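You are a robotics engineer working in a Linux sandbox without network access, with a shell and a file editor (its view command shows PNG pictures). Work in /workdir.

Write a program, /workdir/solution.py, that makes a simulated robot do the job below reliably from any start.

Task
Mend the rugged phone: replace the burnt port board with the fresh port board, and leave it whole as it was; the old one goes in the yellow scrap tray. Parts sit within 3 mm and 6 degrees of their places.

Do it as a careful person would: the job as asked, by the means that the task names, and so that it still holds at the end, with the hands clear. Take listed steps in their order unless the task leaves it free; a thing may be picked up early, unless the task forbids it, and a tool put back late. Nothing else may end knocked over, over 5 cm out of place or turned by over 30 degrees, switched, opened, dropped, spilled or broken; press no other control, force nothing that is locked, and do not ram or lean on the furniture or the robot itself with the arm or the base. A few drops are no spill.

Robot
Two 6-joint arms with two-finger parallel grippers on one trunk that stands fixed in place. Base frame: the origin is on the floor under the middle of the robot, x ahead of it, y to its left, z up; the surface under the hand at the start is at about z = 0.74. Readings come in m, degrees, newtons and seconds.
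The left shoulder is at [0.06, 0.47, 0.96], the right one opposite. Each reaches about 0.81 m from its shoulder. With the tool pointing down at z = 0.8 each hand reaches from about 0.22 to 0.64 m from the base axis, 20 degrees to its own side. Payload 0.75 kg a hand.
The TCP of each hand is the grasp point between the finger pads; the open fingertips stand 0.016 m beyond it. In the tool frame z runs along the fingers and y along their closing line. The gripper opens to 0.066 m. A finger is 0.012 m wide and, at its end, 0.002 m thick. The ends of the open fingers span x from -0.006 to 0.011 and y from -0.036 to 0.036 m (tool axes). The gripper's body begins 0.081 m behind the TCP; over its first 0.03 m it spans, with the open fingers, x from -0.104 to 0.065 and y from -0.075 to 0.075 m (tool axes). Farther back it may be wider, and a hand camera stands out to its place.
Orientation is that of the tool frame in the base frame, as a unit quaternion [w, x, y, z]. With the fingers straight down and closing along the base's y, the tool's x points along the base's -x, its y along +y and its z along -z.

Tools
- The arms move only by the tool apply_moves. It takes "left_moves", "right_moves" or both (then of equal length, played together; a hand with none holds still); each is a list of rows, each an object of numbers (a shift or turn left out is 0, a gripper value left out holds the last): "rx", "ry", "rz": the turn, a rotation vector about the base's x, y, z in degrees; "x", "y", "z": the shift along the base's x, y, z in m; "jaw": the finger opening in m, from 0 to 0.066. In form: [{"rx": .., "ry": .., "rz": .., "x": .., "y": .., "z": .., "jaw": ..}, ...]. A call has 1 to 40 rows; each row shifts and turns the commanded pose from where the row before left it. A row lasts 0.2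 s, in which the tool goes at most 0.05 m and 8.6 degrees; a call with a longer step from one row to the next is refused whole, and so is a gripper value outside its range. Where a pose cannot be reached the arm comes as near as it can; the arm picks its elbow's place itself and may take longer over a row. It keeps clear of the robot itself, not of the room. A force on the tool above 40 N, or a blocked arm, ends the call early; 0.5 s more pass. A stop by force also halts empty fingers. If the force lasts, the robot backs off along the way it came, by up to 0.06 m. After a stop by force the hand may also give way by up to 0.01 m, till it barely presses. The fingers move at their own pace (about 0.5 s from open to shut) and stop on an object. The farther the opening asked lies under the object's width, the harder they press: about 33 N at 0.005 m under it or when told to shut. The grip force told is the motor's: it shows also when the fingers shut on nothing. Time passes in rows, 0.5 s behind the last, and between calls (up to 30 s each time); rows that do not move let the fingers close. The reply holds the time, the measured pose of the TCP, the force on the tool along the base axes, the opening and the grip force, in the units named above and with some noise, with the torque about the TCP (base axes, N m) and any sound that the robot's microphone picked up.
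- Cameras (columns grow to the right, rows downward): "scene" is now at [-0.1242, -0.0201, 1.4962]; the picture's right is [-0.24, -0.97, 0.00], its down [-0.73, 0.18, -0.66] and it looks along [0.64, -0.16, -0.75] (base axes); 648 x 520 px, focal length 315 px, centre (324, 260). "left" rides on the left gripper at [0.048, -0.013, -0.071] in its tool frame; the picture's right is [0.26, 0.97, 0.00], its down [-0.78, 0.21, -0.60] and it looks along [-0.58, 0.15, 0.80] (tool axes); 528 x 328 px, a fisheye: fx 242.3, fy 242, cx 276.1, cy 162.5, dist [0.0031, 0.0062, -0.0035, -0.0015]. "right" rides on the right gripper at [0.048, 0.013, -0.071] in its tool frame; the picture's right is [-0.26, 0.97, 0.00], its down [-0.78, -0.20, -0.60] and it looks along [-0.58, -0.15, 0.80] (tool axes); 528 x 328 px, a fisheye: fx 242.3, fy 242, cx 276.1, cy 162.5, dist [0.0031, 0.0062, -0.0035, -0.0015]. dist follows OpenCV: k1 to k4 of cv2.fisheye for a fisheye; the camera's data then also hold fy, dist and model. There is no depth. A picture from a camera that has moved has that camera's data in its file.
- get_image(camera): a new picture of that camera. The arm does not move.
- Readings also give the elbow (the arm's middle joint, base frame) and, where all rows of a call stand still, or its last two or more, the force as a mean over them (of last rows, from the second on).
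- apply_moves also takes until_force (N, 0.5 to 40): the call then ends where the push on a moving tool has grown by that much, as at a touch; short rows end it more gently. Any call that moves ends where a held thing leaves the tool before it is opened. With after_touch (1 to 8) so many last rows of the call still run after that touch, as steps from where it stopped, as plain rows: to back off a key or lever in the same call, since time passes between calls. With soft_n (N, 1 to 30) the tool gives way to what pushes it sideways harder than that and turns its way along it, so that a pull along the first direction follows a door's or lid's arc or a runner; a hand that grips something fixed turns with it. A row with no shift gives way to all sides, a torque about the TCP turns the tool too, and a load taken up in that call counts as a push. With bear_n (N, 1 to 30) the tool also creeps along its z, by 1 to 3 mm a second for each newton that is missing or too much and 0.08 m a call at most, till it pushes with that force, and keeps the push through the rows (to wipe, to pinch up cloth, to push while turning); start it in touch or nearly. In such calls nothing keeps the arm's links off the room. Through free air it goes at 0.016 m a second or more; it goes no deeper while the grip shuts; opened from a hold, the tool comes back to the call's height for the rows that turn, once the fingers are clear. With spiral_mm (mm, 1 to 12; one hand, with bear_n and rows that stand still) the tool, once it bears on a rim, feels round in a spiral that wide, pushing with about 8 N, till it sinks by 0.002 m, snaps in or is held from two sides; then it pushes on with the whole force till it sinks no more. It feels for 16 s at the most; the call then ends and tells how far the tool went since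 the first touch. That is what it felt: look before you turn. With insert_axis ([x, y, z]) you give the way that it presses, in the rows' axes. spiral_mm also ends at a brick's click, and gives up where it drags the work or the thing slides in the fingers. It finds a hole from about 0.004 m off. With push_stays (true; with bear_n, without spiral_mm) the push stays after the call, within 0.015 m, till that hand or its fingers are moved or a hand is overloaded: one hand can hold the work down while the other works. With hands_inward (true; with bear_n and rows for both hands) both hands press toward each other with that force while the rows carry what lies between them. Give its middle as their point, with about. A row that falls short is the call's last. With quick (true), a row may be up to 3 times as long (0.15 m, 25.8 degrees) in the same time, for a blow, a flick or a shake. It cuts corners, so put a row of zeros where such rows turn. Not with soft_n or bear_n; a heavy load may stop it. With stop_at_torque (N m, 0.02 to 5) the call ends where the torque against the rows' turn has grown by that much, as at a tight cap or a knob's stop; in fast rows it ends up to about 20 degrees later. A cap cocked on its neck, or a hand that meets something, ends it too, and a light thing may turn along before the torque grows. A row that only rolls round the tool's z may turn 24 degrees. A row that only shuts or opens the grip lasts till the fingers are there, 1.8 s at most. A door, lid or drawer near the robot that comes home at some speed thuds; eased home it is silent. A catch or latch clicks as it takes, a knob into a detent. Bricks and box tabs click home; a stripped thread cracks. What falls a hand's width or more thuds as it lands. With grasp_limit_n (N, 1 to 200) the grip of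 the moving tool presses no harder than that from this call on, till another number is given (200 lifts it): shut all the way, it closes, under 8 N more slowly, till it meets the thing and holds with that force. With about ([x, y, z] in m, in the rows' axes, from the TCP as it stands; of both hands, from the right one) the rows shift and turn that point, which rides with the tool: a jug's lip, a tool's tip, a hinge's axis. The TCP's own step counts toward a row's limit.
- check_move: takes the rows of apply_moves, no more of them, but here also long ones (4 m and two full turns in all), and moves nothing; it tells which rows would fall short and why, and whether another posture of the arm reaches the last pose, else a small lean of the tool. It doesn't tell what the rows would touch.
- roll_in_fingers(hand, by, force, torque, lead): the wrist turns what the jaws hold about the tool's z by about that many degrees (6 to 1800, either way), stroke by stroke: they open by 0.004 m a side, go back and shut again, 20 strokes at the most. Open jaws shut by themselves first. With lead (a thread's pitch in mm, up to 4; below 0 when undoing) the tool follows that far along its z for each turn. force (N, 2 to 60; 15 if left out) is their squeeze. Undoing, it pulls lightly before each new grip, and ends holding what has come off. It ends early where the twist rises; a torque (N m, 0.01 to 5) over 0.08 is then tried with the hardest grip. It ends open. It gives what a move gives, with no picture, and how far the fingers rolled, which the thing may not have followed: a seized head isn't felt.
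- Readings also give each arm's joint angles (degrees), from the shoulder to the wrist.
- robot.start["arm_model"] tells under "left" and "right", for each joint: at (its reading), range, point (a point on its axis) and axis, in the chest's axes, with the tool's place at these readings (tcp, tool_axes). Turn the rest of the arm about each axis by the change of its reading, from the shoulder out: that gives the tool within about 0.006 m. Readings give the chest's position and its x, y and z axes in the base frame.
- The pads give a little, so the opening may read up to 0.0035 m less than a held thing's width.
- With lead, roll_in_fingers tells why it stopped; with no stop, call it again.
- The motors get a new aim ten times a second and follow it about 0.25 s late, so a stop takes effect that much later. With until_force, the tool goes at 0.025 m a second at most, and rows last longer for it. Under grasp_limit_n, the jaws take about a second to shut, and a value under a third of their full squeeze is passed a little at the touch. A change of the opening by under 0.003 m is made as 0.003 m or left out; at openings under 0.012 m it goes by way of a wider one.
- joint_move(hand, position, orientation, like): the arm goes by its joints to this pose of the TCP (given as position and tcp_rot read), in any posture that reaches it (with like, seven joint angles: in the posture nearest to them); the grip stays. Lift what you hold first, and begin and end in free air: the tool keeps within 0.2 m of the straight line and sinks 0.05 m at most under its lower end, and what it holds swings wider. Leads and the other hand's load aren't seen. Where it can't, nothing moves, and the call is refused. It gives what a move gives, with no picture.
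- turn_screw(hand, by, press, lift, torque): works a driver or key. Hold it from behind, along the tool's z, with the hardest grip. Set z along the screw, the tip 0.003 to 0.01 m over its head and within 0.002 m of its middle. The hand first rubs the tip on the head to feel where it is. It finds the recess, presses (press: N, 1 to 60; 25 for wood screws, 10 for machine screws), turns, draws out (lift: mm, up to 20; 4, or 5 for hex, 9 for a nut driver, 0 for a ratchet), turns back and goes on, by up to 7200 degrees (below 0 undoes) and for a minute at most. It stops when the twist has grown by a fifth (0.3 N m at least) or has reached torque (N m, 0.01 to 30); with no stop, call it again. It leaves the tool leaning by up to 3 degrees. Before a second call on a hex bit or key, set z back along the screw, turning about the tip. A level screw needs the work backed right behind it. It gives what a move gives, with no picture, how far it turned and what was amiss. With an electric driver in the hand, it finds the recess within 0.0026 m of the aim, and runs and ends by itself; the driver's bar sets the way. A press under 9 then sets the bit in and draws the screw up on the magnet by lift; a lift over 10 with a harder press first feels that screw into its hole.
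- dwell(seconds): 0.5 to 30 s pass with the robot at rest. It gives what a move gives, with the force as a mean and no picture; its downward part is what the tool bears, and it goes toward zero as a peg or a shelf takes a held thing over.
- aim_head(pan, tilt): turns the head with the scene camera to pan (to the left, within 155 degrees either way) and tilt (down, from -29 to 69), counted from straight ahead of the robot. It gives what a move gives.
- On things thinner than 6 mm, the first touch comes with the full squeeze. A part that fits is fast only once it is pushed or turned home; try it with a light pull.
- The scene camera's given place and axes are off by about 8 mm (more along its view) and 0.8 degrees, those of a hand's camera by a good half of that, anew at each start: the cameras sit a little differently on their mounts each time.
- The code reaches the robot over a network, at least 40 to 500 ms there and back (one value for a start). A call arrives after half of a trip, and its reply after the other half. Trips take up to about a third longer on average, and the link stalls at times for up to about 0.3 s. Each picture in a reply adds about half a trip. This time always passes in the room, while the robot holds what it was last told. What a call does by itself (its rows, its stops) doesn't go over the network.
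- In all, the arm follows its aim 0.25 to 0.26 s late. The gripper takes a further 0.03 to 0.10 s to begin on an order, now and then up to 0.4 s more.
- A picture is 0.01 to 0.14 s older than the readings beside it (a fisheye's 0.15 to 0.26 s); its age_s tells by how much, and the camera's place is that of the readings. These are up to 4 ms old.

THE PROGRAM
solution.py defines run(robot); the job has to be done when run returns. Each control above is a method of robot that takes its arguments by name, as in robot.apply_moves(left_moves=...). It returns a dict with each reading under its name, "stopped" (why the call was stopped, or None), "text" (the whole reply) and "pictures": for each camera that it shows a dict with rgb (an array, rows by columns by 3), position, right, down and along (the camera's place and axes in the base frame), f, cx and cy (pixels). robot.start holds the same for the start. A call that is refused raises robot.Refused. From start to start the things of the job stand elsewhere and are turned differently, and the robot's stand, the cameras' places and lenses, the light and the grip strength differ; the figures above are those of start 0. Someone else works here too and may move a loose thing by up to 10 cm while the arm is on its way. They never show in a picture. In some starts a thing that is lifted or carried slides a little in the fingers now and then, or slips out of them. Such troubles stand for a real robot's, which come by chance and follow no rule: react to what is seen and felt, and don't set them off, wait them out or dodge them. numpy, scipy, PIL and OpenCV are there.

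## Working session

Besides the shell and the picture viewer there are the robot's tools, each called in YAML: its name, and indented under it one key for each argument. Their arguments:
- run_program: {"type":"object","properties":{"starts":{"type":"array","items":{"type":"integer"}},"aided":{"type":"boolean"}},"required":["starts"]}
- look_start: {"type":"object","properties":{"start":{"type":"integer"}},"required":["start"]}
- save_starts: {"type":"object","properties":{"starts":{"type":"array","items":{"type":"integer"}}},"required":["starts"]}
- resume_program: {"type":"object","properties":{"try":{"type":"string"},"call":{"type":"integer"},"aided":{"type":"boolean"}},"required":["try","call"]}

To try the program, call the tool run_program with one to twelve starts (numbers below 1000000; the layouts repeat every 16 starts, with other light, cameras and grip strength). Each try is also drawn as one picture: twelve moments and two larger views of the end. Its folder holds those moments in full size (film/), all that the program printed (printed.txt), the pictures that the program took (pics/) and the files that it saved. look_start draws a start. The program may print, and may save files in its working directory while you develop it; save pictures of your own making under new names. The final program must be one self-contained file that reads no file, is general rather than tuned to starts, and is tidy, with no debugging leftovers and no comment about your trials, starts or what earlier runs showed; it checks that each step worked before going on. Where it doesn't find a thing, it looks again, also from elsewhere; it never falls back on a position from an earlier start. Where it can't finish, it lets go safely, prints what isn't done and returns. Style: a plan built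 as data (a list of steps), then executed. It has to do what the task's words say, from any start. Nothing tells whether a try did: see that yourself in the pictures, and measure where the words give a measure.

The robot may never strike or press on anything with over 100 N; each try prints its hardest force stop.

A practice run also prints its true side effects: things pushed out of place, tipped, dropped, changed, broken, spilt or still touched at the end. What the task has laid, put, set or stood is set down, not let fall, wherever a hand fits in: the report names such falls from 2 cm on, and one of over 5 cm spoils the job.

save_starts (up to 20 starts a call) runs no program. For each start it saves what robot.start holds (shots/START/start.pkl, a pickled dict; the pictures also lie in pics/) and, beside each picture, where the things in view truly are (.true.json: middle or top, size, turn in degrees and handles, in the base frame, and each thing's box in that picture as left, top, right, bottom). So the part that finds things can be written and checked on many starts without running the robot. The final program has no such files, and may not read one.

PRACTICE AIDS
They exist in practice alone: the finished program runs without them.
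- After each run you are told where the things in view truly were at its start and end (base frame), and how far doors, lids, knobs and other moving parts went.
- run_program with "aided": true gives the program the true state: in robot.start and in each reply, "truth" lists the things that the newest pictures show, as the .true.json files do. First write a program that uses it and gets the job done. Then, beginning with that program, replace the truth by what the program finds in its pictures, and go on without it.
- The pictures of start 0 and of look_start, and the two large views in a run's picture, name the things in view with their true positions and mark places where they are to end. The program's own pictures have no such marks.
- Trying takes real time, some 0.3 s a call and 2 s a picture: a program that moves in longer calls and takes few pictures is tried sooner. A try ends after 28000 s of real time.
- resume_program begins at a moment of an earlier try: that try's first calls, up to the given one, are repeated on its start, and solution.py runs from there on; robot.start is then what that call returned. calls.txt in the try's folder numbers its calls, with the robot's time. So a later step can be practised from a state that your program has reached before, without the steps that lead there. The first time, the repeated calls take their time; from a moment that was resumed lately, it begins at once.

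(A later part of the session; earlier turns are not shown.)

```bash
cd /workdir && cat src/g_job.py
```

```text
# ---------------------------------------------------------------- the job

ATTEMPTS = 5
HOVER = 1.3 * MM
JAMS = [((0, 0, 0), 0.85), ((0, 14, -2), 0.4), ((0, -10, -3), 0.6)]
PRESS_FORCES = (22, 29)
OVERVIEWS = [(-0.17, 0.02, 0.21), (-0.12, -0.03, 0.19), (-0.2, 0, 0.15)]
STANDS = [(0, 0), (0.04, -0.02), (-0.03, -0.02), (0.04, 0.02)]
ROUND_PHONE = [(-0.13, 0.08), (0, 0.12), (0, 0), (-0.13, -0.08), (0, -0.12), (0.12, -0.05), (0.12, 0.08), (-0.2, 0)]


class Job:
    """The steps of the plan. Each checks its own result, raises Trouble if that is wrong, and can be tried again."""

    def __init__(self, robot):
        self.robot, self.bench = robot, Bench()
        self.hand = Hand(robot, self.bench)
        self.arm = self.hand.arm

    # ---- finding things

    def make_ready(self):
        """Move the left hand out of the way, and learn how the right one's camera sits."""
        aside = max(0.27 - self.robot.start["left_position"][1], 0)
        self.robot.apply_moves(left_moves=[{"y": aside / 8}] * 8)
        self.arm.anchor()
        self.arm.jaws(WIDE_OPEN)

    def calibrate(self):
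        for back in (0, 0.04, 0.04):
            self.hand.glide(shifted(self.hand.pose, np.array([-back, back, 0])))
            if self.hand.calibrate(self.robot.get_image(camera="right")["pictures"]["right"]):
                return
        raise Trouble("the fingers don't show in the hand's camera")

    def find_phone(self):
        """Find the phone with the head's camera, and then fix the hand against it with its own."""
        for aim in (None, (-15, 55), (-40, 50), (15, 50)):
            if aim:
                self.robot.aim_head(pan=aim[0], tilt=aim[1])
            self.scene = View(self.robot.get_image(camera="scene")["pictures"]["scene"])
            at = self.bench.match_phone(self.scene, (0.5, -0.1))
            if at is not None:
                break
        else:
            raise Trouble("the phone can't be found")
        group = self.bench.put_phone(flat_pose(*at[:2, 3], BENCH_Z, yaw_of(at)))
        for offset in OVERVIEWS:
            self.hand.travel(hand_pose(np.r_[self.bench.middle, BENCH_Z] + offset))
            if self.hand.orient(group):
                return
        raise Trouble("the phone doesn't show in the hand's camera")

    def survey(self):
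        """Find the things round the phone, and the bare places between them."""
        bench, view = self.bench, self.hand.look()
        bench.locate(view, "tray", flat_pose(*bench.middle, BENCH_Z))
        if bench.locate(view, "board rest", bench.last_pose("board rest")):
            bench.last_seen["fresh board"] = bench.things["board rest"].pose
        self.find("tray")
        self.find("fresh board")
        bodies, view = bench.bodies(), self.scene
        fit([view], bodies, {view: spread(15, 1.5), **dict.fromkeys(bodies, FIXED)}, (4, 3, 2))
        bench.map_clutter(view)

    def lookouts(self, name):
        """Places to seek a thing at, with the hand's pose for each: where it was last seen, then the whole bench.

        The camera looks aslant, since from straight above the lamp's sheen hides a glossy thing.
        """
        middle, last = self.bench.middle, self.bench.last_pose(name)
        places = [(last[:2, 3], yaw) for yaw in (0, 60, -50)] + [(middle + offset, 0) for offset in ROUND_PHONE]
        away = (-0.06, 0, 0.07) if self.hand.held else (-0.09, 0, 0.12)
        lookouts = [(xy, flat_pose(*xy, BENCH_Z, yaw) @ hand_pose(away)) for xy, yaw in places]
        return [(flat_pose(*xy, BENCH_Z, yaw_of(last)), at) for xy, at in lookouts if self.hand.reaches(at)]

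    def find(self, name):
        """The body of a thing; if its place isn't known, it is sought from one lookout after another."""
        bench, hand = self.bench, self.hand
        for place, lookout in [] if name in bench.things else self.lookouts(name):
            if not hand.held:
                self.arm.jaws(WIDE_OPEN)
            hand.travel(lookout)
            view = hand.look()
            rest = bench.things.get("board rest")
            if name == "fresh board" and not (rest and agrees(hand.matches[rest])):
                bench.things.pop("board rest", None)
                bench.locate(view, "board rest", place)
            if bench.locate(view, name, place) and (name not in PARTS or self.examine(bench.things[name])):
                break
            bench.things.pop(name, None)
        if name not in bench.things:
            raise Trouble(f"the {name} can't be found")
        return bench.things[name]

    def sight(self, body):
        """Look, and make sure that a thing still lies where it did."""
        view = self.hand.look()
        if not agrees(self.hand.matches[body], 0.6) and not agrees(self.bench.refit([view], body)):
            self.bench.lose(body.name)
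            raise Trouble(f"the {body.name} isn't where it was")

    def examine(self, body):
        """Fit a part, which may lie askew, to close pictures from two sides. Returns whether it shows."""
        hand, level, views = self.hand, self.bench.levelled(body), []
        on_part = hand.grasp_on(body.name, level)
        if on_part is None:
            return False
        over = hand.aloft(level @ on_part)
        stands = [shifted(over, over[:3, :2] @ offset * (1, 1, 0)) for offset in STANDS]
        hand.rise()
        self.arm.jaws(WIDE_OPEN)
        for stand in [stand for stand in stands if hand.reaches(stand)][:2]:
            hand.travel(stand)
            views.append(hand.look(unsure=body))
        return len(views) == 2 and self.bench.refit_askew(views, body) > 0.5

    # ---- taking and setting down

    def clipped(self):
        """Whether the cover is fast on the phone, going by the last sound of its clips."""
        return (["snap"] + [sound for sound in self.arm.heard if sound in ("pop", "snap")])[-1] == "snap"

    def take(self, name):
        """Grip a part and lift it to the carrying height."""
        hand, spec = self.hand, PARTS[name]
        if hand.held:
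            return
        body = self.find(name)
        on_part = hand.grasp_on(name, body.pose)
        if on_part is None:
            raise Trouble(f"the {name} lies out of reach")
        clear = body.shape.size[2] - on_part[2, 3]
        over = lambda height: body.pose @ raised(on_part, height)
        hand.travel(over(clear + 25 * MM))
        self.arm.jaws(spec.opening)
        self.sight(body)
        hand.glide(over(clear + 6 * MM), stride=0.02)
        self.sight(body)
        hand.settle(over(clear + 5 * MM), spread((1.2, 1.2, 2), 1.5), 12)
        self.sight(body)
        grasp = over(0)
        hand.glide(raised(grasp, 2.5 * MM))
        hand.look()
        hand.settle(raised(grasp, 2 * MM), spread((1.2, 1.2, 1), 1.5), 6)
        self.arm.jaws(spec.width + 3.7 * MM)
        hand.settle(grasp, spread((1.5, 1.5, 0.7), 1.5), 3)
        self.arm.grip()
        if abs(self.arm.width - spec.width) > 2 * MM:
            raise Trouble(f"the fingers missed the {name}")
        hand.hold(body)
        gripped = hand.pose
        if name == "cover" and self.clipped():
            self.unclip()
        hand.glide(raised(gripped, 14 * MM), stride=0.005, free=False)
        hand.look()
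        hand.rise()

    def unclip(self):
        """Pull the cover off its clips. The phone lies loose, so it is jammed in its holder, in one way or another."""
        for lean, twist in JAMS:
            if self.clipped():
                self.pull(np.array(lean) * MM, twist)
        if self.clipped():
            self.hand.let_go(self.bench.seat("cover"))
            raise Trouble("the cover didn't come off")

    def pull(self, lean, twist):
        """Lean and twist, and pull bit by bit till the cover pops. If the phone rises with it, put that back."""
        arm, gripped = self.arm, self.arm.read
        arm.push(lean, rows=3)
        start, rise, twisted, pulled = arm.read[2, 3], 0, 0, 0
        while self.clipped() and rise < 1.2 * MM and pulled < 30 * MM:
            more = np.clip((twist + arm.twist) / 0.17, 0, min(1.5, 8 - twisted))
            pull = 0 if more > 1 else 2.5 * MM if rise < 0.4 * MM else 1.5 * MM
            arm.push(np.array([0, 0, pull, 0, 0, more * DEG]), rows=2)
            rise, twisted, pulled = arm.read[2, 3] - start, twisted + more, pulled + pull
        arm.anchor()
        if self.clipped():
            arm.glide(raised(gripped, rise), raised(gripped, -5 * MM), stride=0.002, free=False)
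            arm.anchor()

    def set_down(self, at):
        """Lower the held part to a pose, let go and draw the hand up."""
        hand, body = self.hand, self.hand.held
        hand.glide(hand.holding(raised(at, 7 * MM)), stride=0.015)
        hand.look()
        hand.glide(hand.holding(at), free=False)
        hand.look()
        hand.let_go(flat_pose(*body.pose[:2, 3], at[2, 3], yaw_of(body.pose)))
        hand.rise()
        self.sight(body)

    def lay_aside(self, name):
        """Take a part and lay it on a bare place of the bench."""
        hand = self.hand
        self.take(name)
        for spot in self.bench.free_spots(name, self.arm.chain.points[0]):
            if hand.reaches(spot @ PARTS[name].grasp) and hand.reaches(hand.holding(spot)):
                break
        else:
            raise Trouble(f"there is no room for the {name}")
        hand.travel(hand.holding(spot))
        hand.look()
        self.set_down(spot)

    def scrap(self, name):
        """Take a part and lay it in the middle of the tray."""
        hand = self.hand
        if self.in_tray(name):
            return
        self.take(name)
        tray = self.find("tray")
        middle = lambda: flat_pose(*tray.pose[:2, 3], BENCH_Z + 4 * MM, (yaw_of(tray.pose) + 70) % 180 - 70)
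        hand.travel(hand.holding(middle()))
        self.sight(tray)
        self.set_down(middle())
        self.sight(tray)
        if not self.in_tray(name):
            raise Trouble(f"the {name} isn't in the tray")

    def in_tray(self, name):
        place = self.find(name).pose[:3, 3]
        return not self.hand.held and (abs(apply(inverse(self.find("tray").pose), place)) < (0.045, 0.036, 0.01)).all()

    def put_in(self, name):
        """Take a part, bring it just over the ribs of its seat in the phone and let it sink in."""
        hand, spec = self.hand, PARTS[name]
        askew = tilt_of(self.find(name).pose) > 3
        self.take(name)
        if askew or tilt_of(spec.grasp @ hand.grip) > 6:
            self.lay_aside(name)
            self.take(name)
        body = hand.held
        over = lambda height: raised(self.bench.seat(name), spec.ribs + height)
        corner = np.linalg.norm(body.shape.size[:2])
        within = np.r_[np.minimum(spec.leeway[:2] / 3, 0.7 * MM), 1.1 * MM, 1.3 * DEG, 1.3 * DEG, 0.4 * MM / corner]
        hand.travel(hand.holding(over(0)))
        hand.look()
        hand.glide(hand.holding(over(HOVER + 1.5 * MM) @ pose((0, 1.5 * MM * (name == "cover"), 0))), stride=0.01)
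        for slack in np.linspace(1.25, 1.7, 4):
            hand.look()
            if (abs(gap(over(HOVER), body.pose)) < within * slack).all():
                break
            hand.settle(hand.holding(over(HOVER)), within * slack / 1.25, 14, hand.grip)
        else:
            raise Trouble(f"the {name} doesn't come to rest over its seat")
        hand.let_go(self.bench.seat(name))
        hand.rise()
        self.check_seated(name)

    def check_seated(self, name):
        body = self.find(name)
        if not self.examine(body):
            self.bench.lose(name)
            raise Trouble(f"the {name} doesn't show in its seat")
        if (abs(as_step(inverse(self.bench.seat(name)) @ body.pose)) > PARTS[name].leeway).any():
            raise Trouble(f"the {name} isn't in its seat")

    def close_up(self):
        """Lay the cover on, and press it by its handle till it snaps home."""
        hand = self.hand
        self.put_in("cover")
        for force in PRESS_FORCES:
            if self.clipped():
                break
            self.arm.jaws(0)
            cover = self.bench.things["cover"]
            for height in (12 * MM, 4 * MM):
                hand.glide(cover.pose @ hand_pose((0, 0, cover.shape.size[2] + height)), stride=0.015)
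                hand.look()
            self.arm.press(force)
        if not self.clipped():
            raise Trouble("the cover didn't snap home")

    def withdraw(self):
        self.hand.rise()
        self.arm.jaws(WIDE_OPEN)
        if self.bench.middle is not None:
            self.hand.travel(hand_pose(np.r_[self.bench.middle, BENCH_Z] + OVERVIEWS[0]))

    # ---- when something goes wrong

    def recover(self):
        """Bring the hand up into free air, opened unless it holds its part."""
        self.arm.anchor()
        if not self.hand.held and self.arm.width < WIDE_OPEN - 8 * MM:
            self.arm.jaws(self.arm.width + 8 * MM)
        self.hand.rise()

    def attempt(self, *actions):
        """Do some actions in turn. Returns what went wrong, or None."""
        try:
            for action in actions:
                action()
        except (Trouble, self.robot.Refused) as trouble:
            try:
                self.hand.feel()
            except Trouble as slip:
                return slip
            return trouble
        return None

    def do(self, step):
        """Carry out a step, trying again after a trouble, now and then with a new grip. Returns whether it is done."""
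        for count in range(ATTEMPTS):
            trouble = self.attempt(lambda: step.action(self, *step.things))
            if not trouble:
                return True
            print(f"{step.words}: {trouble}")
            self.attempt(self.recover)
            if self.hand.held and count % 2:
                self.attempt(lambda: self.lay_aside(self.hand.held.name))
        return False

    def give_up(self):
        """Lay down what the hand holds, on a bare place or else where it is, and clear away."""
        if self.hand.held:
            self.attempt(lambda: self.lay_aside(self.hand.held.name))
        if self.hand.held:
            self.attempt(self.recover, lambda: self.set_down(self.bench.levelled(self.hand.held)))
        self.attempt(self.recover, self.withdraw)


# ---------------------------------------------------------------- the plan

Step = namedtuple("Step", "words action things", defaults=[()])

PLAN = [
    Step("make the arms ready", Job.make_ready),
    Step("calibrate the hand's camera", Job.calibrate),
    Step("find the phone", Job.find_phone),
    Step("find the tray and the fresh board", Job.survey),
    Step("take the cover off", Job.lay_aside, ["cover"]),
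    Step("take the battery out", Job.lay_aside, ["battery"]),
    Step("take the speaker out", Job.lay_aside, ["speaker"]),
    Step("put the burnt board in the tray", Job.scrap, ["burnt board"]),
    Step("put the fresh board in", Job.put_in, ["fresh board"]),
    Step("put the speaker back", Job.put_in, ["speaker"]),
    Step("put the battery back", Job.put_in, ["battery"]),
    Step("press the cover home", Job.close_up),
    Step("draw the hand away", Job.withdraw),
]


def run(robot):
    job = Job(robot)
    for index, step in enumerate(PLAN):
        if not job.do(step):
            job.give_up()
            print("Not done: " + "; ".join(left.words for left in PLAN[index:]) + ".")
            return
    print("The phone is mended, and the burnt board lies in the tray.")
```

```bash
cd /workdir && cat src/a_geom.py src/b_model.py src/d_arm.py
```

```text
"""Replace the burnt port board of the rugged phone with the fresh one.

The right hand does the work. Its camera fits simple models of the things to each picture; the screwed-down
holder fixes the work frame, and so tells where the fingertips truly are. The plan is at the end of this file.
"""
from collections import namedtuple

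import cv2
import numpy as np
from scipy.optimize import linprog
from scipy.spatial.transform import Rotation

MM = 0.001
DEG = np.pi / 180


class Trouble(Exception):
    """Something that keeps a step from being done."""


# ---------------------------------------------------------------- poses

def pose(position=(0, 0, 0), rotation=None):
    """A rigid pose as a 4 x 4 matrix."""
    out = np.eye(4)
    out[:3, 3] = position
    if rotation is not None:
        out[:3, :3] = rotation
    return out


def turn(axis, degrees):
    return Rotation.from_euler(axis, degrees, degrees=True).as_matrix()


def flat_pose(x, y, z, yaw=0.0):
    return pose((x, y, z), turn("z", yaw))


def hand_pose(position, yaw=0.0, pitch=0.0):
    """The hand pointing down, with its camera facing along the yaw and its tips leaning ahead by the pitch."""
    return pose(position, turn("z", yaw) @ turn("y", -pitch) @ np.diag([-1.0, 1.0, -1.0]))


def inverse(t):
    return pose(-t[:3, :3].T @ t[:3, 3], t[:3, :3].T)


def apply(t, points):
    return np.asarray(points) @ t[:3, :3].T + t[:3, 3]


def nudge(step):
    """The pose of a shift and a rotation vector, six numbers in all."""
    return pose(step[:3], Rotation.from_rotvec(step[3:]).as_matrix())


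def as_step(t):
    return np.r_[t[:3, 3], Rotation.from_matrix(t[:3, :3]).as_rotvec()]


def gap(target, actual):
    """Shift and rotation vector, along the outer axes, from one pose to another."""
    rotation = Rotation.from_matrix(target[:3, :3] @ actual[:3, :3].T)
    return np.r_[target[:3, 3] - actual[:3, 3], rotation.as_rotvec()]


def shifted(t, step):
    """A pose shifted along the outer axes and, with six numbers, turned about them."""
    rotation = t[:3, :3] if len(step) == 3 else nudge(step)[:3, :3] @ t[:3, :3]
    return pose(t[:3, 3] + step[:3], rotation)


def raised(t, height):
    return shifted(t, np.array([0, 0, height]))


def yaw_of(t):
    return np.degrees(np.arctan2(t[1, 0], t[0, 0]))


def tilt_of(t):
    return np.degrees(np.arccos(min(t[2, 2], 1)))


def wrap(degrees):
    return (degrees + 180) % 360 - 180


def spread(shift_mm, turn_deg):
    """Six sizes for a pose's shift and turn; each argument is one number or three."""
    return np.r_[np.broadcast_to(shift_mm, 3) * MM, np.broadcast_to(turn_deg, 3) * DEG]


def lattice(x=None, y=None, z=None, rx=None, ry=None, rz=None):
    """All steps with some shifts (mm) and turns (degrees), each given as its reach and stride."""
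    values = [np.arange(-int(axis[0] / axis[1]), int(axis[0] / axis[1]) + 1) * axis[1] if axis else [0]
              for axis in (x, y, z, rx, ry, rz)]
    return np.stack(np.meshgrid(*values), -1).reshape(-1, 6) * spread(1, 1)


def grid(half_x, half_y, cell):
    """Places on a level grid about the origin, by rows of y and columns of x."""
    return np.stack(np.meshgrid(*[np.arange(-int(half / cell), int(half / cell) + 1) * cell
                                  for half in (half_x, half_y)], [0.0]), -1)[:, :, 0]


# ---------------------------------------------------------------- what the things look like
# A shape is a list of upright blocks: x, y, width, length, corner radius, bottom, top (mm) and colour. A block's top
# shows as an edge; with "foot" its bottom does too, with "plain" neither does, and a "hollow" block is edges alone.
# A "soft" block marks a shape that is rounded off, so that only its outline shows, and less sharply.

BENCH_Z = 0.74
COLOURS = {"bench": (120, 150, 130), "blue": (60, 80, 130), "black": (45, 47, 48), "orange": (200, 105, 45),
           "steel": (175, 180, 180), "green": (90, 160, 115), "gold": (225, 205, 120), "rest": (165, 165, 160),
           "yellow": (170, 145, 20), "floor": (125, 130, 135), "label": (175, 180, 170), "band": (45, 135, 80),
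           "flex": (200, 125, 50), "brown": (45, 36, 25), "foil": (100, 103, 98), "rib": (62, 64, 66),
           "tin": (220, 222, 222), "brass": (125, 95, 30)}


def disc(x, y, size, bottom, top, colour):
    return (x, y, size, size, size / 2, bottom, top, colour)


def capped(x, y, width, length, radius, bottom, top, side, colour):
    return [(x, y, width, length, radius, bottom, top - 0.05, side, "plain"),
            (x, y, width, length, radius, top - 0.05, top, colour)]


def rib(x, y, width, length, height):
    return (x, y, width, length, 0, 7, 7 + height, "rib", "foot")


def brackets(y, width, length, across, along, height):
    """Four corner brackets, 1.4 mm thick, round a pocket."""
    w, l = width / 2 + 1.4, length / 2 + 1.4
    return [block for i in (-1, 1) for j in (-1, 1) for block in (
        rib(i * (w - across / 2), y + j * (l - 0.7), across, 1.4, height),
        rib(i * (w - 0.7), y + j * (l - along / 2), 1.4, along, height))]


def walls(width, length, thickness, bottom, top):
    across, along, rest = width - thickness, length - thickness, (thickness / 2, bottom, top, "yellow", "plain")
    return [block for side in (-0.5, 0.5) for block in (
        (0, side * along, across, thickness, *rest), (side * across, 0, thickness, along, *rest))]


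def board(base, metal, pads):
    return ([(0, 0, 56.3, 20.2, 1, 0, 1.15, base)] + capped(14.7, -1.8, 18.7, 11.6, 0.3, 1.15, 7.75, base, metal)
            + capped(0.15, 6.4, 7.6, 7, 0.5, 1.15, 4.1, base, metal)
            + [(x, -4.5, 4.2, 5.3, 0.2, 1.15, 1.65, pads) for x in (-22.05, -14.05)])


SHAPES = {
    "holder": [(0, 0, 116, 200, 6, 0, 10, "blue", "foot")]
    + [disc(x, y, 6.2, 10, 10.5, "steel") for x in (-51.1, 51.1) for y in (-93.6, 93.6)],
    "phone": [(0, 0, 75.8, 159.8, 7, 0, 7, "black", "foot"), (0, 19, 70.3, 114.4, 1, 7, 7.05, "floor"),
              (0, -61.15, 75.5, 37.6, 7, 7, 18.5, "black"), (6, -61.2, 46.25, 22.15, 5.5, 18.5, 19.6, "orange")]
    + [disc(x, -61.2, 11.75, 19.6, 20.4, "steel") for x in (4, 19.05)]
    + [disc(x, -61.2, 7.65, 20.4, 20.45, "black") for x in (4, 19.05)]
    + [disc(x, y, 3.55, 18.5, 18.8, "steel") for x in (-31.1, 31.1) for y in (-48.3, -73.4)]
    + brackets(62.05, 57.2, 21.2, 10.4, 8.9, 2.85) + brackets(5.95, 49.05, 77.05, 15.5, 13.85, 2.6)
    + [rib(-12.1, y, 13.5, 1.75, 4.3) for y in (50.55, 73.55)]
    + [rib(x, y, 2.4, 12.4, 4.7) for x in (-33.25, 33.25) for y in (-31.6, 70.1)],
    "cover": [(0, 0, 76.2, 121.8, 5.5, 0, 12.9, "orange", "foot"),
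              (0, -7.8, 23.6, 51.6, 3.3, 12.9, 21.6, "black", "foot")],
    "battery": capped(0, -11.9, 48.15, 76.3, 2.1, 0, 9.6, "foil", "label")
    + [(0, 22.15, 48.15, 8.2, 0.2, 9.6, 9.65, "band"), (-16, 37.2, 12.35, 26.6, 0.3, 9.85, 10.45, "flex")],
    "speaker": [(0, 0, 21.85, 19.85, 2.4, 0, 7.8, "black", "foot"), (0, 0, 16.25, 14.15, 3.4, 7.8, 8.1, "steel")],
    "burnt board": board("brown", "brown", "brass"),
    "fresh board": board("green", "tin", "gold"),
    "board rest": [(0, 0, 90, 60, 5.2, 0, 3.85, "rest"), (0, 0, 44, 10, 0.5, 3.85, 12, "rest", "plain")],
    "tray": [(0, 0, 108, 88, 8, 0, 25, "yellow", "hollow", "soft"), (0, 0, 106, 85, 8, 0, 4, "yellow", "foot")]
    + walls(106, 85, 4, 0, 23) + walls(108, 88, 5, 23, 25),
}

# A part's seat in the phone, the height of the ribs round it and how far off it may lie there; the hand's pose on
# it, its width between the fingers and their opening before and after (mm, degrees).
Part = namedtuple("Part", "seat ribs leeway grasp width opening")


def part(seat, ribs, leeway, tips, yaw, pitch, width, opening):
    return Part(pose(np.array(seat) * MM), ribs * MM, spread(leeway[:3], (4, 4, leeway[3])),
                hand_pose(np.array(tips) * MM, yaw, pitch), width * MM, opening * MM)


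PARTS = {
    "cover": part((0, 19, 7), 4.7, (1.6, 1.6, 3.2, 1.5), (0, -7.8, 14.8), 0, 0, 50.8, 62),
    "battery": part((0, 17.9, 7), 2.6, (1.1, 1.1, 1.5, 1.5), (0, -12, 2.4), 90, 0, 47.1, 60),
    "speaker": part((-16.7, 62, 8.3), 3.0, (1.8, 1.2, 1.5, 4.5), (0, 0, 4.4), 0, 12, 18.8, 28),
    "burnt board": part((0, 62, 7), 2.85, (1.1, 1.1, 1.5, 2.0), (13.4, -1.75, 3.6), 0, 16, 10.8, 19),
    "fresh board": part((0, 62, 7), 2.85, (1.1, 1.1, 1.5, 2.0), (13.4, -1.75, 3.6), 0, 16, 10.8, 19),
}

# The hand's frame lies between the fingertips. A finger is given by its edges and by cuts across it (mm).
TIPS = pose((4.3 * MM, 0, 15 * MM))
MOUNT = nudge(np.array([42.7, 11.0, -83.0, -25.68, -33.36, 100.83]) * spread(1, 1))
FINGER_EDGES = [((-5.8, 0.06, -2.16), (-29.55, 6.63, -66), 30), ((3.5, -0.05, 0), (-3.5, -0.13, -0.05), 8),
                ((11.71, 17.73, -36), (5.04, 2.23, -1.44), 24)]
FINGER_CUTS = [(0, -5, 5, 0, 1.6), (-55, -25.5, 15.4, 5.5, 26.3), (-62, -28, 23, 6.2, 26), (-66, -30, 24.7, 6.6, 26),
               (-71, -31.5, 24, 7, 26), (-76, -32, 20, 7.5, 26), (-92, -32, 20, 8, 26)]


# ---------------------------------------------------------------- the arm

JOINTS = [0, 1, 3, 4, 5, 6]
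PLAY = np.array([0.3, 0.8, 0.3, 0.18, 0.1, 0.25]) * DEG
SAG = np.array([0.0, 2.3, 1.3, 0.0, 0.0, 0.0]) * DEG
SHOULDER_MOST = 66.0 * DEG
ELBOW_LEAST = 28.0 * DEG
STILL = {"x": 0.0}
ROW_KEYS = ("x", "y", "z", "rx", "ry", "rz")
CREEP_TIME = np.array([15.0, 40.0, 12.0, 30.0, 30.0, 40.0])
SMALL_TURN = np.array([0.1, 0.08, 0.15, 0.1, 0.05, 0.15]) * DEG


class Chain:
    """The arm's kinematics."""

    def __init__(self, start):
        model, chest = start["arm_model"]["right"], np.array(start["chest position"])
        self.zero = np.radians(model["at"])[JOINTS]
        self.range = np.radians(model["range"])[JOINTS]
        self.range[1, 1], self.range[2, 0] = SHOULDER_MOST, ELBOW_LEAST
        self.points = np.array(model["point"])[JOINTS] + chest
        axes = np.array(model["axis"])[JOINTS]
        self.axes = axes / np.linalg.norm(axes, axis=1, keepdims=True)
        self.tool = pose(model["tcp"] + chest, Rotation.from_matrix(np.transpose(model["tool_axes"])).as_matrix())

    def forward(self, joints):
        """The tool's pose and its Jacobian."""
        turns = Rotation.from_rotvec(self.axes * (joints - self.zero)[:, None]).as_matrix()
        link, axes, points = np.eye(4), [], []
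        for axis, point, rotation in zip(self.axes, self.points, turns):
            axes.append(link[:3, :3] @ axis)
            points.append(apply(link, point))
            link = link @ pose(point - rotation @ point, rotation)
        tool = link @ self.tool
        return tool, np.vstack([np.cross(axes, tool[:3, 3] - np.array(points)).T, np.transpose(axes)])

    def solve(self, target, joints):
        """The joint angles next to the given ones that put the tool at the target; None if there are none."""
        for _ in range(40):
            tool, jacobian = self.forward(joints)
            step = np.linalg.solve(jacobian.T @ jacobian + 1e-7 * np.eye(6), jacobian.T @ gap(target, tool))
            joints = joints + step * min(1, 0.3 / (abs(step).max() + 1e-12))
            if abs(step).max() < 1e-6:
                return joints
        return None

    def allows(self, joints, margin=0):
        low, high = self.range.T
        return joints is not None and ((joints > low + margin) & (joints < high - margin)).all()

    def posture(self, target):
        """The joint angles, with the elbow up, that put the tool at the target; None if there are none."""
        away = target[:3, 3] - self.points[0]
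        bearing = np.degrees(np.arctan2(away[1], away[0]))
        return self.solve(target, np.radians([bearing, 40, 65, 0, 75, wrap(bearing - yaw_of(target) + 180)]))


class Arm:
    """The right arm. A joint follows only once its aim leads it by its play, and it sags under gravity."""

    def __init__(self, robot):
        self.robot, self.chain, self.heard = robot, Chain(robot.start), []
        self.play, self.lead, self.offset, self.free_offset = PLAY * 0.9, np.zeros(6), np.zeros(6), np.zeros(6)
        self.time = robot.start["time"]
        self.note(robot.start)
        self.aim = self.joints.copy()

    def note(self, reply):
        w, *xyz = reply["right_tcp_rot"]
        read = pose(reply["right_position"], Rotation.from_quat([*xyz, w]).as_matrix())
        joints = np.radians(reply["right_joint angles"])[JOINTS]
        tool, jacobian = self.chain.forward(joints)
        weights = 1 / spread(0.1, 0.045)
        matrix = np.vstack([jacobian * weights[:, None], np.eye(6) / (0.03 * DEG)])
        self.joints = joints + np.linalg.lstsq(matrix, np.r_[gap(read, tool) * weights, np.zeros(6)], rcond=None)[0]
        self.read, self.jacobian = self.chain.forward(self.joints)
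        self.width, self.twist = reply["right_grip_width"], reply["right_ft_torque"][2]
        for line in reply["text"].splitlines():
            self.heard += line.replace(",", " ").split()[1:] if line.startswith("heard:") else []
        self.lead *= np.exp((self.time - reply["time"]) / CREEP_TIME)
        self.time = reply["time"]

    def aim_for(self, joints, lead=0):
        """The aim that leads these joint angles by so much, with the sag made up for."""
        return joints - SAG * abs(self.chain.forward(joints)[1][2]) + self.offset + lead

    def anchor(self):
        """Set the aim outright, since rows only ever add to it."""
        self.offset, self.lead = self.free_offset, np.zeros(6)
        self.aim = self.aim_for(self.joints)
        target = self.chain.forward(self.aim)[0]
        orientation = np.roll(Rotation.from_matrix(target[:3, :3]).as_quat(), 1)
        like = np.insert(np.degrees(self.aim), 2, 0.0)
        self.note(self.robot.joint_move(hand="right", position=target[:3, 3].tolist(),
                                        orientation=orientation.tolist(), like=like.tolist()))

    def send(self, aims, free=True):
        """Lead the aim through some joint angles. In free air, learn how far off they end."""
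        rows, lead, last = [], self.lead, self.chain.forward(self.aim)[0]
        for aim in aims:
            target = self.chain.forward(aim)[0]
            step = gap(target, last)
            count = int(max(np.linalg.norm(step[:3]) / 0.049, np.linalg.norm(step[3:]) / (8.5 * DEG))) + 1
            rows += [dict(zip(ROW_KEYS, (step / count / spread(1 / MM, 1)).tolist()))] * count
            lead, last, self.aim = np.clip(lead + aim - self.aim, -self.play, self.play), target, aim
        for first in range(0, len(rows), 39):
            self.play_rows(rows[first:first + 39] + [STILL])
        self.lead = lead
        if free:
            self.offset = self.offset + 0.3 * (self.aim - self.aim_for(self.joints, self.lead))

    def play_rows(self, rows, **options):
        reply = self.robot.apply_moves(right_moves=rows, **options)
        self.note(reply)
        if reply["stopped"]:
            raise Trouble(f"the arm was {reply['stopped']}")

    def path(self, start, targets, stride):
        """Joint angles along straight lines through some poses."""
        path = [self.joints]
        for target in targets:
            step = gap(target, start)
            count = int(max(np.linalg.norm(step[:3]) / stride, np.linalg.norm(step[3:]) / (7.5 * DEG))) + 1
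            for k in range(1, count + 1):
                path.append(self.chain.solve(shifted(start, step * k / count), path[-1]))
                if path[-1] is None:
                    break
            if not self.chain.allows(path[-1]):
                raise Trouble("a pose is out of reach")
            start = target

    def glide(self, *targets, stride=0.04, free=True):
        """Go straight through some poses, to within a few millimetres."""
        path = self.path(self.read, targets, stride)
        leads = np.clip(np.diff(path, axis=0) * 6, -self.play, self.play)
        aims = [self.aim_for(joints, lead) for joints, lead in zip(path[1:], leads)]
        self.send([self.aim_for(path[0], 0.7 * leads[0])] + aims + [aims[-1], self.aim_for(path[-1])], free)
        self.free_offset = self.offset

    def push(self, step, rows=1):
        """Shift the aim, and with six numbers turn it, without regard to the play."""
        start, aims = self.chain.forward(self.aim)[0], [self.aim]
        for k in range(1, rows + 1):
            aims.append(self.chain.solve(shifted(start, np.asarray(step) * k / rows), aims[-1]))
            if aims[-1] is None:
                raise Trouble("a pose is out of reach")
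        self.send(aims[1:], free=False)

    def hop(self, target):
        """A short move in which only the joints that must turn are led past their play."""
        step = np.linalg.solve(self.jacobian, gap(target, self.read))
        goal, sides = self.joints + step, np.clip(step / SMALL_TURN, -1, 1)
        self.send([self.aim_for(goal, sides * self.play)] * 2 + [self.aim_for(goal)])
        self.play = np.clip(self.play + 0.2 * sides * (goal - self.joints), 0.6 * PLAY, 1.4 * PLAY)
        if np.linalg.norm(self.jacobian[:3] @ (self.offset - self.free_offset)) > 7 * MM:
            raise Trouble("something holds the hand back")

    def trim(self, error, point, urge):
        """Work off a small level error of a point by shifting the aim only, since every turn of the aim jolts the tool.

        Sideways the base joint creeps. Outward the wrist follows, as the shoulder's aim moves within its play.
        """
        rates = self.jacobian[:3] + np.cross(self.jacobian[3:].T, point - self.read[:3, 3]).T
        sideways, outward = np.linalg.solve(rates[:2, [0, 4]], error[:2])
        slack = abs(np.sign(outward) * self.play[4] - self.lead[4])
        step = np.zeros(6)
        step[0] = (self.aim_for(self.joints) - self.aim)[0] + urge * np.clip(6 * sideways, -self.play[0], self.play[0])
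        step[4] = 0.7 * outward + 0.5 * np.clip(outward / (0.1 * DEG), -1, 1) * slack
        step[1] = -step[4]
        self.push(self.jacobian[:3] @ step)

    def settle(self, target, frame, within, tries):
        """Bring a frame that rides on the tool to where it is with the tool at the target, within six bounds."""
        trims = 0
        for _ in range(tries):
            error = gap(target @ frame, self.read @ frame)
            off = abs(error) > within
            if not off.any():
                return
            if off[2:].any() or np.linalg.norm(error[:2]) > 1.8 * MM or trims == 7:
                self.hop(target)
                trims = 0
            else:
                self.trim(error, (self.read @ frame)[:3, 3], 0.9 + 0.08 * trims)
                trims += 1

    def jaws(self, width):
        self.play_rows([{"jaw": float(width)}, STILL])

    def grip(self):
        """Shut gently, so that the arm gives way to a part that is off centre, and then squeeze."""
        for limit in (8, 200):
            self.play_rows([{"jaw": 0.0}, STILL], grasp_limit_n=limit)

    def press(self, force):
        """Push along the fingers with some force, and draw back."""
        self.play_rows([STILL] * 12, bear_n=force)
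        self.play_rows([{"z": 0.008}] * 4 + [STILL])
        self.anchor()
```

```bash
cd /workdir && cat src/e_bench.py src/f_hand.py
```

```text
# ---------------------------------------------------------------- the bench

MAP_CELL = 2 * MM
MAP_REACH = 0.36
ARM_REACH = 0.58
MOST_TURNED = {"speaker": 42, "fresh board": 180}


def agrees(match, share=0.5):
    return match.count >= 12 and match.share >= share


def showing(views, body, match):
    """The share of a body's edges that agree, counting those too that other things would hide or wash out."""
    bare = sum(len(shape_marks(view, body, [body]).points) for view in views)
    return match.share * match.count / max(match.count, bare, 12)


class Bench:
    """The things whose places are known, and a map of the distance to everything else."""

    def __init__(self):
        self.shapes = {name: Shape(blocks) for name, blocks in SHAPES.items()}
        self.things, self.last_seen, self.middle, self.clearance = {}, {}, None, None

    def bodies(self, but=None):
        return [body for body in self.things.values() if body is not but]

    def put(self, name, at):
        self.things[name] = Body(self.shapes[name], at, name)

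    def lose(self, name):
        self.last_seen[name] = self.things.pop(name).pose

    def last_pose(self, name):
        """Where a thing was last seen or, if it never was, the middle of the bench before the phone."""
        return self.last_seen.get(name, flat_pose(*self.middle - (0.1, 0), BENCH_Z))

    def seat(self, name):
        return self.things["phone"].pose @ PARTS[name].seat

    def put_phone(self, at):
        """Take the holder to stand at some pose, with the whole phone in it. Returns what shows of them."""
        self.middle = at[:2, 3]
        self.put("holder", at)
        self.put("phone", raised(at, 10 * MM))
        for name in ("cover", "battery", "speaker", "burnt board"):
            self.put(name, self.seat(name))
        return [self.things[name] for name in ("holder", "phone", "cover")]

    def match_phone(self, view, middle):
        """The pose, round some place, at which a picture shows the closed phone in its holder; or None."""
        told, best = view.pose, (0.6, None)
        for at in seek(view, self.shapes["holder"], flat_pose(*middle, BENCH_Z)):
            group = self.put_phone(at)
            matches = fit([view], group, {view: spread(10, 1.5), **dict.fromkeys(group, FIXED)}, (4, 3, 2)).values()
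            at, view.pose = told @ inverse(view.pose) @ at, told
            if all(agrees(match, best[0]) for match in matches):
                best = min(match.share for match in matches), at
        return best[1]

    def ground(self, body):
        """Points on what lies under a body. The cover is hollow, and rests on its rim alone."""
        x, y, width, length = body.shape.blocks[0, :4]
        shares = grid(12, 12, 1).reshape(-1, 3) / 12
        shares = shares[abs(shares).max(1) >= (body.name == "cover")]
        places = apply(body.pose, shares * (width / 2 - MM, length / 2 - MM, 0) + (x, y, 0))
        below = [other for other in self.bodies(body) if body.name in PARTS or other.name == "holder"]
        return np.c_[places[:, :2], heights(below, places)]

    def levelled(self, body):
        """The pose in which a body would lie level on most of what is under it."""
        return flat_pose(*body.pose[:2, 3], np.percentile(self.ground(body)[:, 2], 65), yaw_of(body.pose))

    def rested(self, body):
        """The pose in which a body would lie on the highest points under it, with its middle as low as can be."""
        points = self.ground(body)
        places = np.c_[points[:, :2] - body.pose[:2, 3], np.ones(len(points))]
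        along_x, along_y, height = linprog(places.mean(0), -places, -points[:, 2], bounds=(None, None)).x
        level = flat_pose(*body.pose[:2, 3], height, yaw_of(body.pose))
        return shifted(level, np.r_[0, 0, 0, np.arctan([along_y, -along_x, 0])])

    def lodgings(self, body, eye):
        """The poses on the line of sight to a body in which it could lie, level or aslant."""
        seen, poses = body.pose, []
        for height in BENCH_Z + np.arange(0, 40, 5) * MM:
            body.pose = shifted(seen, (eye - seen[:3, 3]) * (height - seen[2, 3]) / (eye[2] - seen[2, 3]))
            for at in (self.levelled(body), self.rested(body)):
                new = all((abs(gap(at, other)) > spread(2, 4))[2:5].any() for other in poses)
                poses += [at] if new and abs(at[2, 3] - height) < 3.5 * MM else []
        return poses

    def refit(self, views, body):
        """Fit a body that may have shifted in its plane. Returns the match."""
        bodies = self.bodies(body) + [body]
        scan(views, bodies, body, lattice(x=(8, 1), y=(8, 1), rz=(8, 2)))
        return fit(views, bodies, {body: 3 * FLAT})[body]

    def refit_askew(self, views, body):
        """Fit a part that may lie level or askew, which takes pictures from two sides. Returns how well it shows."""
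        bodies, start, body.pose = self.bodies(body) + [body], body.pose, self.levelled(body)
        level, flat, rested = showing(views, body, self.refit(views, body)), body.pose, self.rested(body)
        loosely = lambda: (showing(views, body, fit(views, bodies, {body: ASKEW})[body]), body.pose)
        fits = [loosely()]
        for body.pose in [] if fits[0][0] > 0.85 else [flat, rested, start]:
            scan(views, bodies, body, lattice((4, 1), (4, 1), (6, 1.5), (16, 8), (16, 8)))
            fits.append(loosely())
        share, body.pose = max(fits, key=lambda entry: entry[0])
        if share < level or (abs(gap(body.pose, flat)) < spread(0.9, 4))[2:5].all():
            share, body.pose = level, flat
        return share

    def locate(self, view, name, last):
        """Seek a thing in a picture, round the pose that it last had. Returns whether it seems to show."""
        body, found = Body(self.shapes[name], last, name), []
        for body.pose in seek(view, body.shape, self.levelled(body), MOST_TURNED.get(name, 90)):
            for body.pose in self.lodgings(body, view.pose[:3, 3]):
                if self.clearance is None or self.room(self.clearance, body.pose[:3, 3]) > 0:
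                    match = self.refit([view], body)
                    if name in PARTS and tilt_of(body.pose) > 2:
                        match = fit([view], self.bodies() + [body], {body: ASKEW})[body]
                    share = showing([view], body, match)
                    if share > (0.4 if name in PARTS else 0.65):
                        found.append((share * match.count ** 0.5, body.pose))
        if found:
            self.put(name, max(found, key=lambda entry: entry[0])[1])
        return bool(found)

    def map_clutter(self, view):
        """Note, for each place, the distance to the next that shows neither the bench top nor a known thing."""
        places = grid(MAP_REACH, MAP_REACH, MAP_CELL) + (*self.middle, BENCH_Z)
        pixels = view.project(places)
        seen = view.sees(pixels)
        view.hide([corners for body in self.bodies() for corners in body.solids()])
        known = cv2.dilate((seen & ~view.sees(pixels)).astype(np.uint8), np.ones((7, 7), np.uint8)) > 0
        tones = np.log(cv2.GaussianBlur(sample(view.colour, pixels), (0, 0), 1.2) + 1e-3)
        hues = tones - tones.mean(-1, keepdims=True)
        near = seen & ~known & (np.linalg.norm(places[..., :2] - self.middle, axis=-1) < 0.15)
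        bare = seen & (np.linalg.norm(hues - np.median(hues[near], axis=0), axis=-1) < 0.09)
        clutter = cv2.morphologyEx((~bare & ~known).astype(np.uint8), cv2.MORPH_OPEN, np.ones((3, 3), np.uint8))
        self.clearance = cv2.distanceTransform(1 - clutter, cv2.DIST_L2, 5) * MAP_CELL

    def cells(self, points):
        return (points[..., :2] - self.middle + MAP_REACH) / MAP_CELL

    def room(self, distances, points):
        return sample(distances, self.cells(points), cv2.INTER_NEAREST)

    def free_spots(self, name, shoulder):
        """Poses, best first, at which a part can lie on the bench within the hand's reach, room and sight."""
        taken = np.zeros(self.clearance.shape, np.uint8)
        for corners in (c for body in self.bodies(self.things[name]) for c in body.solids()):
            cv2.fillConvexPoly(taken, cv2.convexHull(self.cells(corners).round().astype(np.int32)), 1)
        nearest = np.minimum(cv2.distanceTransform(1 - taken, cv2.DIST_L2, 5) * MAP_CELL, self.clearance)
        grasp, half = PARTS[name].grasp, self.shapes[name].size
        fingers = grid(6 * MM, PARTS[name].opening / 2 + 6 * MM, 3 * MM).reshape(-1, 3)
        sight = grid(0, 9 * MM, 3 * MM).reshape(-1, 3) + (28 * MM, 0, 0)
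        footprint = np.vstack([grid(1, 1, 1 / 6).reshape(-1, 3) * half, apply(grasp, np.vstack([fingers, sight]))])
        places, spots = grid(0.27, 0.27, 5 * MM).reshape(-1, 1, 3) + (*self.middle, BENCH_Z), []
        for yaw in range(-120, 61, 15):
            rotation = turn("z", yaw).T
            room = self.room(nearest, places + footprint @ rotation).min(1)
            tips = places[:, 0] + grasp[:3, 3] @ rotation
            overhead = self.room(self.clearance, tips) * (np.linalg.norm((tips - shoulder)[:, :2], axis=1) < ARM_REACH)
            way = np.linalg.norm(places[:, 0] - self.seat(name)[:3, 3], axis=1)
            merit = 8 * np.minimum(room, 14 * MM) + 3 * np.minimum(overhead, 65 * MM) - way - 0.1 * MM * abs(yaw)
            spots += [(merit[k], (*places[k, 0], yaw)) for k in np.nonzero((room > 5 * MM) & (overhead > 40 * MM))[0]]
        return (flat_pose(*spot) for _, spot in sorted(spots, reverse=True))


# ---------------------------------------------------------------- the hand and its camera

CARRY_Z = BENCH_Z + 45 * MM
WIDE_OPEN = 0.066
BELOW_TIPS = np.array([(0, -35, 12), (0, 35, 12)]) * MM
IN_FINGERS = spread((1, 0.4, 4), (0.6, 2, 0.6))
SLIDES = [lattice(x=(2, 1), z=(8, 1)), lattice(x=(8, 1), z=(8, 1), ry=(12, 3))]


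class Hand:
    """The right hand in the work frame: the arm's readings, with the correction that the last picture gave."""

    def __init__(self, robot, bench):
        self.robot, self.bench, self.arm = robot, bench, Arm(robot)
        self.mount, self.correction, self.fixes = MOUNT, np.zeros(6), []
        self.held, self.grip, self.matches = None, None, {}

    @property
    def pose(self):
        return shifted(self.arm.read @ TIPS, self.correction)

    def reading(self, target):
        return shifted(target, -self.correction) @ inverse(TIPS)

    def reaches(self, target):
        return self.arm.chain.allows(self.arm.chain.posture(self.reading(target)), 1.5 * DEG)

    def grasp_on(self, name, at):
        """The hand's pose on a part at some pose: the usual one, or one pitched to bring it in reach; or None."""
        for pitch in (0, 10, -10, 20, -20, 30, -30):
            grasp = raised(PARTS[name].grasp @ pose(rotation=turn("y", pitch)), abs(pitch) * DEG * 4 * MM)
            if all(self.reaches(at @ raised(grasp, height)) for height in (0, 45 * MM)):
                return grasp
        return None

    def holding(self, at):
        """The hand's pose that puts the held part at some pose."""
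        return at @ inverse(self.grip)

    def glide(self, target, **options):
        self.arm.glide(self.reading(target), **options)

    def settle(self, target, within, tries, frame=np.eye(4)):
        self.arm.settle(self.reading(target), TIPS @ frame, within, tries)

    def aloft(self, target):
        """A pose raised, if need be, till the fingers and what they hold pass over everything on the bench."""
        points = apply(self.grip, np.vstack(self.held.shape.solids)) if self.held else BELOW_TIPS
        tops = [corners[:, 2].max() + 6 * MM for body in self.bench.bodies(self.held) for corners in body.solids()]
        return raised(target, max(max(tops + [CARRY_Z]) - apply(target, points)[:, 2].min(), 0))

    def rise(self):
        if self.aloft(self.pose)[2, 3] > self.pose[2, 3] + 3 * MM:
            self.glide(self.aloft(self.pose), stride=0.015)

    def travel(self, target):
        """Go up, and across to a pose or to the carrying height over it. The wrist turns the way its stops allow."""
        self.rise()
        chain, end = self.arm.chain, self.reading(self.aloft(target))
        joints = chain.posture(end)
        if not chain.allows(joints):
            raise Trouble("a pose is out of reach")
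        halfway = pose((self.arm.read + end)[:3, 3] / 2, chain.forward((self.arm.joints + joints) / 2)[0][:3, :3])
        self.arm.glide(halfway, end, stride=0.025 if self.held else 0.04)

    def picture(self):
        view = View(self.robot.get_image(camera="right")["pictures"]["right"])
        view.pose = self.pose @ self.mount
        view.hide(Body(Fingers(self.arm.width), self.pose).solids())
        return view

    def calibrate(self, picture):
        """Find how the camera sits on the hand from a picture of the open fingers. Returns whether they showed."""
        view, fingers = View(picture), Body(Fingers(self.arm.width), inverse(MOUNT))
        view.pose = np.eye(4)
        scan([view], [], fingers, lattice((12, 1), (8, 1), (12, 1.5)))
        view.pose, fingers.pose = inverse(fingers.pose), np.eye(4)
        match = fit([view], [], {view: spread(3, 0.5), fingers: FIXED}, (5, 3, 2))[fingers]
        self.mount = view.pose
        return agrees(match, 0.6)

    def orient(self, group):
        """Fix the hand against some bodies while it may still be far off. Returns whether they showed."""
        view = self.picture()
        snap(view, group, group, lattice(rx=(12, 0.7), ry=(12, 0.7), rz=(9, 3)))
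        matches = fit([view], group, {view: spread(15, 4), **dict.fromkeys(group, FIXED)}, (8, 6, 4, 3, 2))
        return all(agrees(match, 0.6) for match in matches.values()) and self.fix(view, 1.5)

    def recall(self):
        """Take up the correction of a fix made close by, or else keep the last. Returns how far off that was made."""
        ways = np.array([np.linalg.norm(gap(self.arm.read, read) / spread(150, 90)) for read, _ in self.fixes])
        nearest = np.r_[ways[:-1] + 0.1, ways[-1]].argmin()
        nearest = nearest if ways[nearest] < 0.3 else -1
        self.correction = self.fixes[nearest][1]
        return min(ways[nearest], 1.5)

    def look(self, unsure=None):
        """Take a picture, and from it correct the poses of the hand, of what it holds and of the things in sight."""
        self.feel()
        unrest = self.recall()
        view = self.picture()
        clear, self.matches = view.clear, {}
        if self.held:
            self.held.pose = self.pose @ self.grip
            self.matches[self.held] = self.follow(view)
            view.hide(self.held.solids())
        self.fix(view, unrest, unsure)
        if self.held:
            self.held.pose = self.pose @ self.grip
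        view.clear = clear
        return view

    def fix(self, view, unrest, unsure=None):
        """Fit the camera to those things, but for an unsure one, that lie where they did. Returns whether any do.

        The unrest tells how far the hand is from where its correction was found.
        """
        bodies = self.bench.bodies(self.held)
        before = {thing: thing.pose for thing in [view] + bodies}
        doubt, reach = spread(0.3 + 4 * unrest, 0.15 + 1.6 * unrest), (0.5 + 2.5 * unrest, 0.5)
        marks = [body for body in bodies if body is not unsure]
        while marks:
            snap(view, bodies, marks, lattice(rx=reach, ry=reach))
            loose = {body: FIXED if body.name == "holder" else FLAT for body in marks}
            self.matches.update(fit([view], bodies, {view: doubt, **loose}, priors=before))
            stray = [body for body in marks if self.matches[body].count >= 12 and not agrees(self.matches[body], 0.4)]
            if not stray and any(agrees(self.matches[body]) for body in marks):
                self.correction = gap(view.pose @ inverse(self.mount), self.arm.read @ TIPS)
                self.fixes.append((self.arm.read, self.correction))
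                return True
            for thing, at in before.items():
                thing.pose = at
            marks = [body for body in marks if stray and body not in stray]
        return False

    def follow(self, view):
        """Note where the held part has slid to, if the picture shows that it has. Returns its match."""
        held, bodies, axes = self.held, self.bench.bodies(), self.grip[:3, :3]
        kept, match = held.pose, fit([view], bodies, {held: FIXED}, (2,))[held]
        doubt = (IN_FINGERS.reshape(2, 3) @ abs(axes)).ravel()
        for steps in SLIDES:
            held.pose = kept
            scan([view], bodies, held, (steps.reshape(-1, 3) @ axes).reshape(-1, 6))
            slid = fit([view], bodies, {held: doubt}, (3, 2, 2), {held: kept})[held]
            if agrees(slid, max(match.share + 0.08, 0.45)):
                self.grip, match = inverse(self.pose) @ held.pose, slid
        held.pose = self.pose @ self.grip
        return match

    def hold(self, body):
        """Note how a part sits in the shut fingers. Only the cover's outline will show against any ground."""
        view = self.look()
        if not agrees(self.matches[body], 0.6):
            before = body.pose
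            body.pose = body.pose if agrees(self.bench.refit([view], body)) else before
        self.held, self.grip = body, inverse(self.pose) @ body.pose
        body.marks = None if body.name == "cover" else face_marks(view, body)

    def feel(self):
        """Check that the fingers still hold their part."""
        if self.held and self.arm.width < PARTS[self.held.name].width - 4 * MM:
            name, self.held.pose, self.held = self.held.name, self.pose @ self.grip, None
            self.bench.lose(name)
            raise Trouble(f"the {name} slipped out of the fingers")

    def let_go(self, at):
        """Open the fingers, and take the part to come to rest at some pose."""
        body, self.held = self.held, None
        body.pose, body.marks = at, None
        self.arm.jaws(PARTS[body.name].opening)
```

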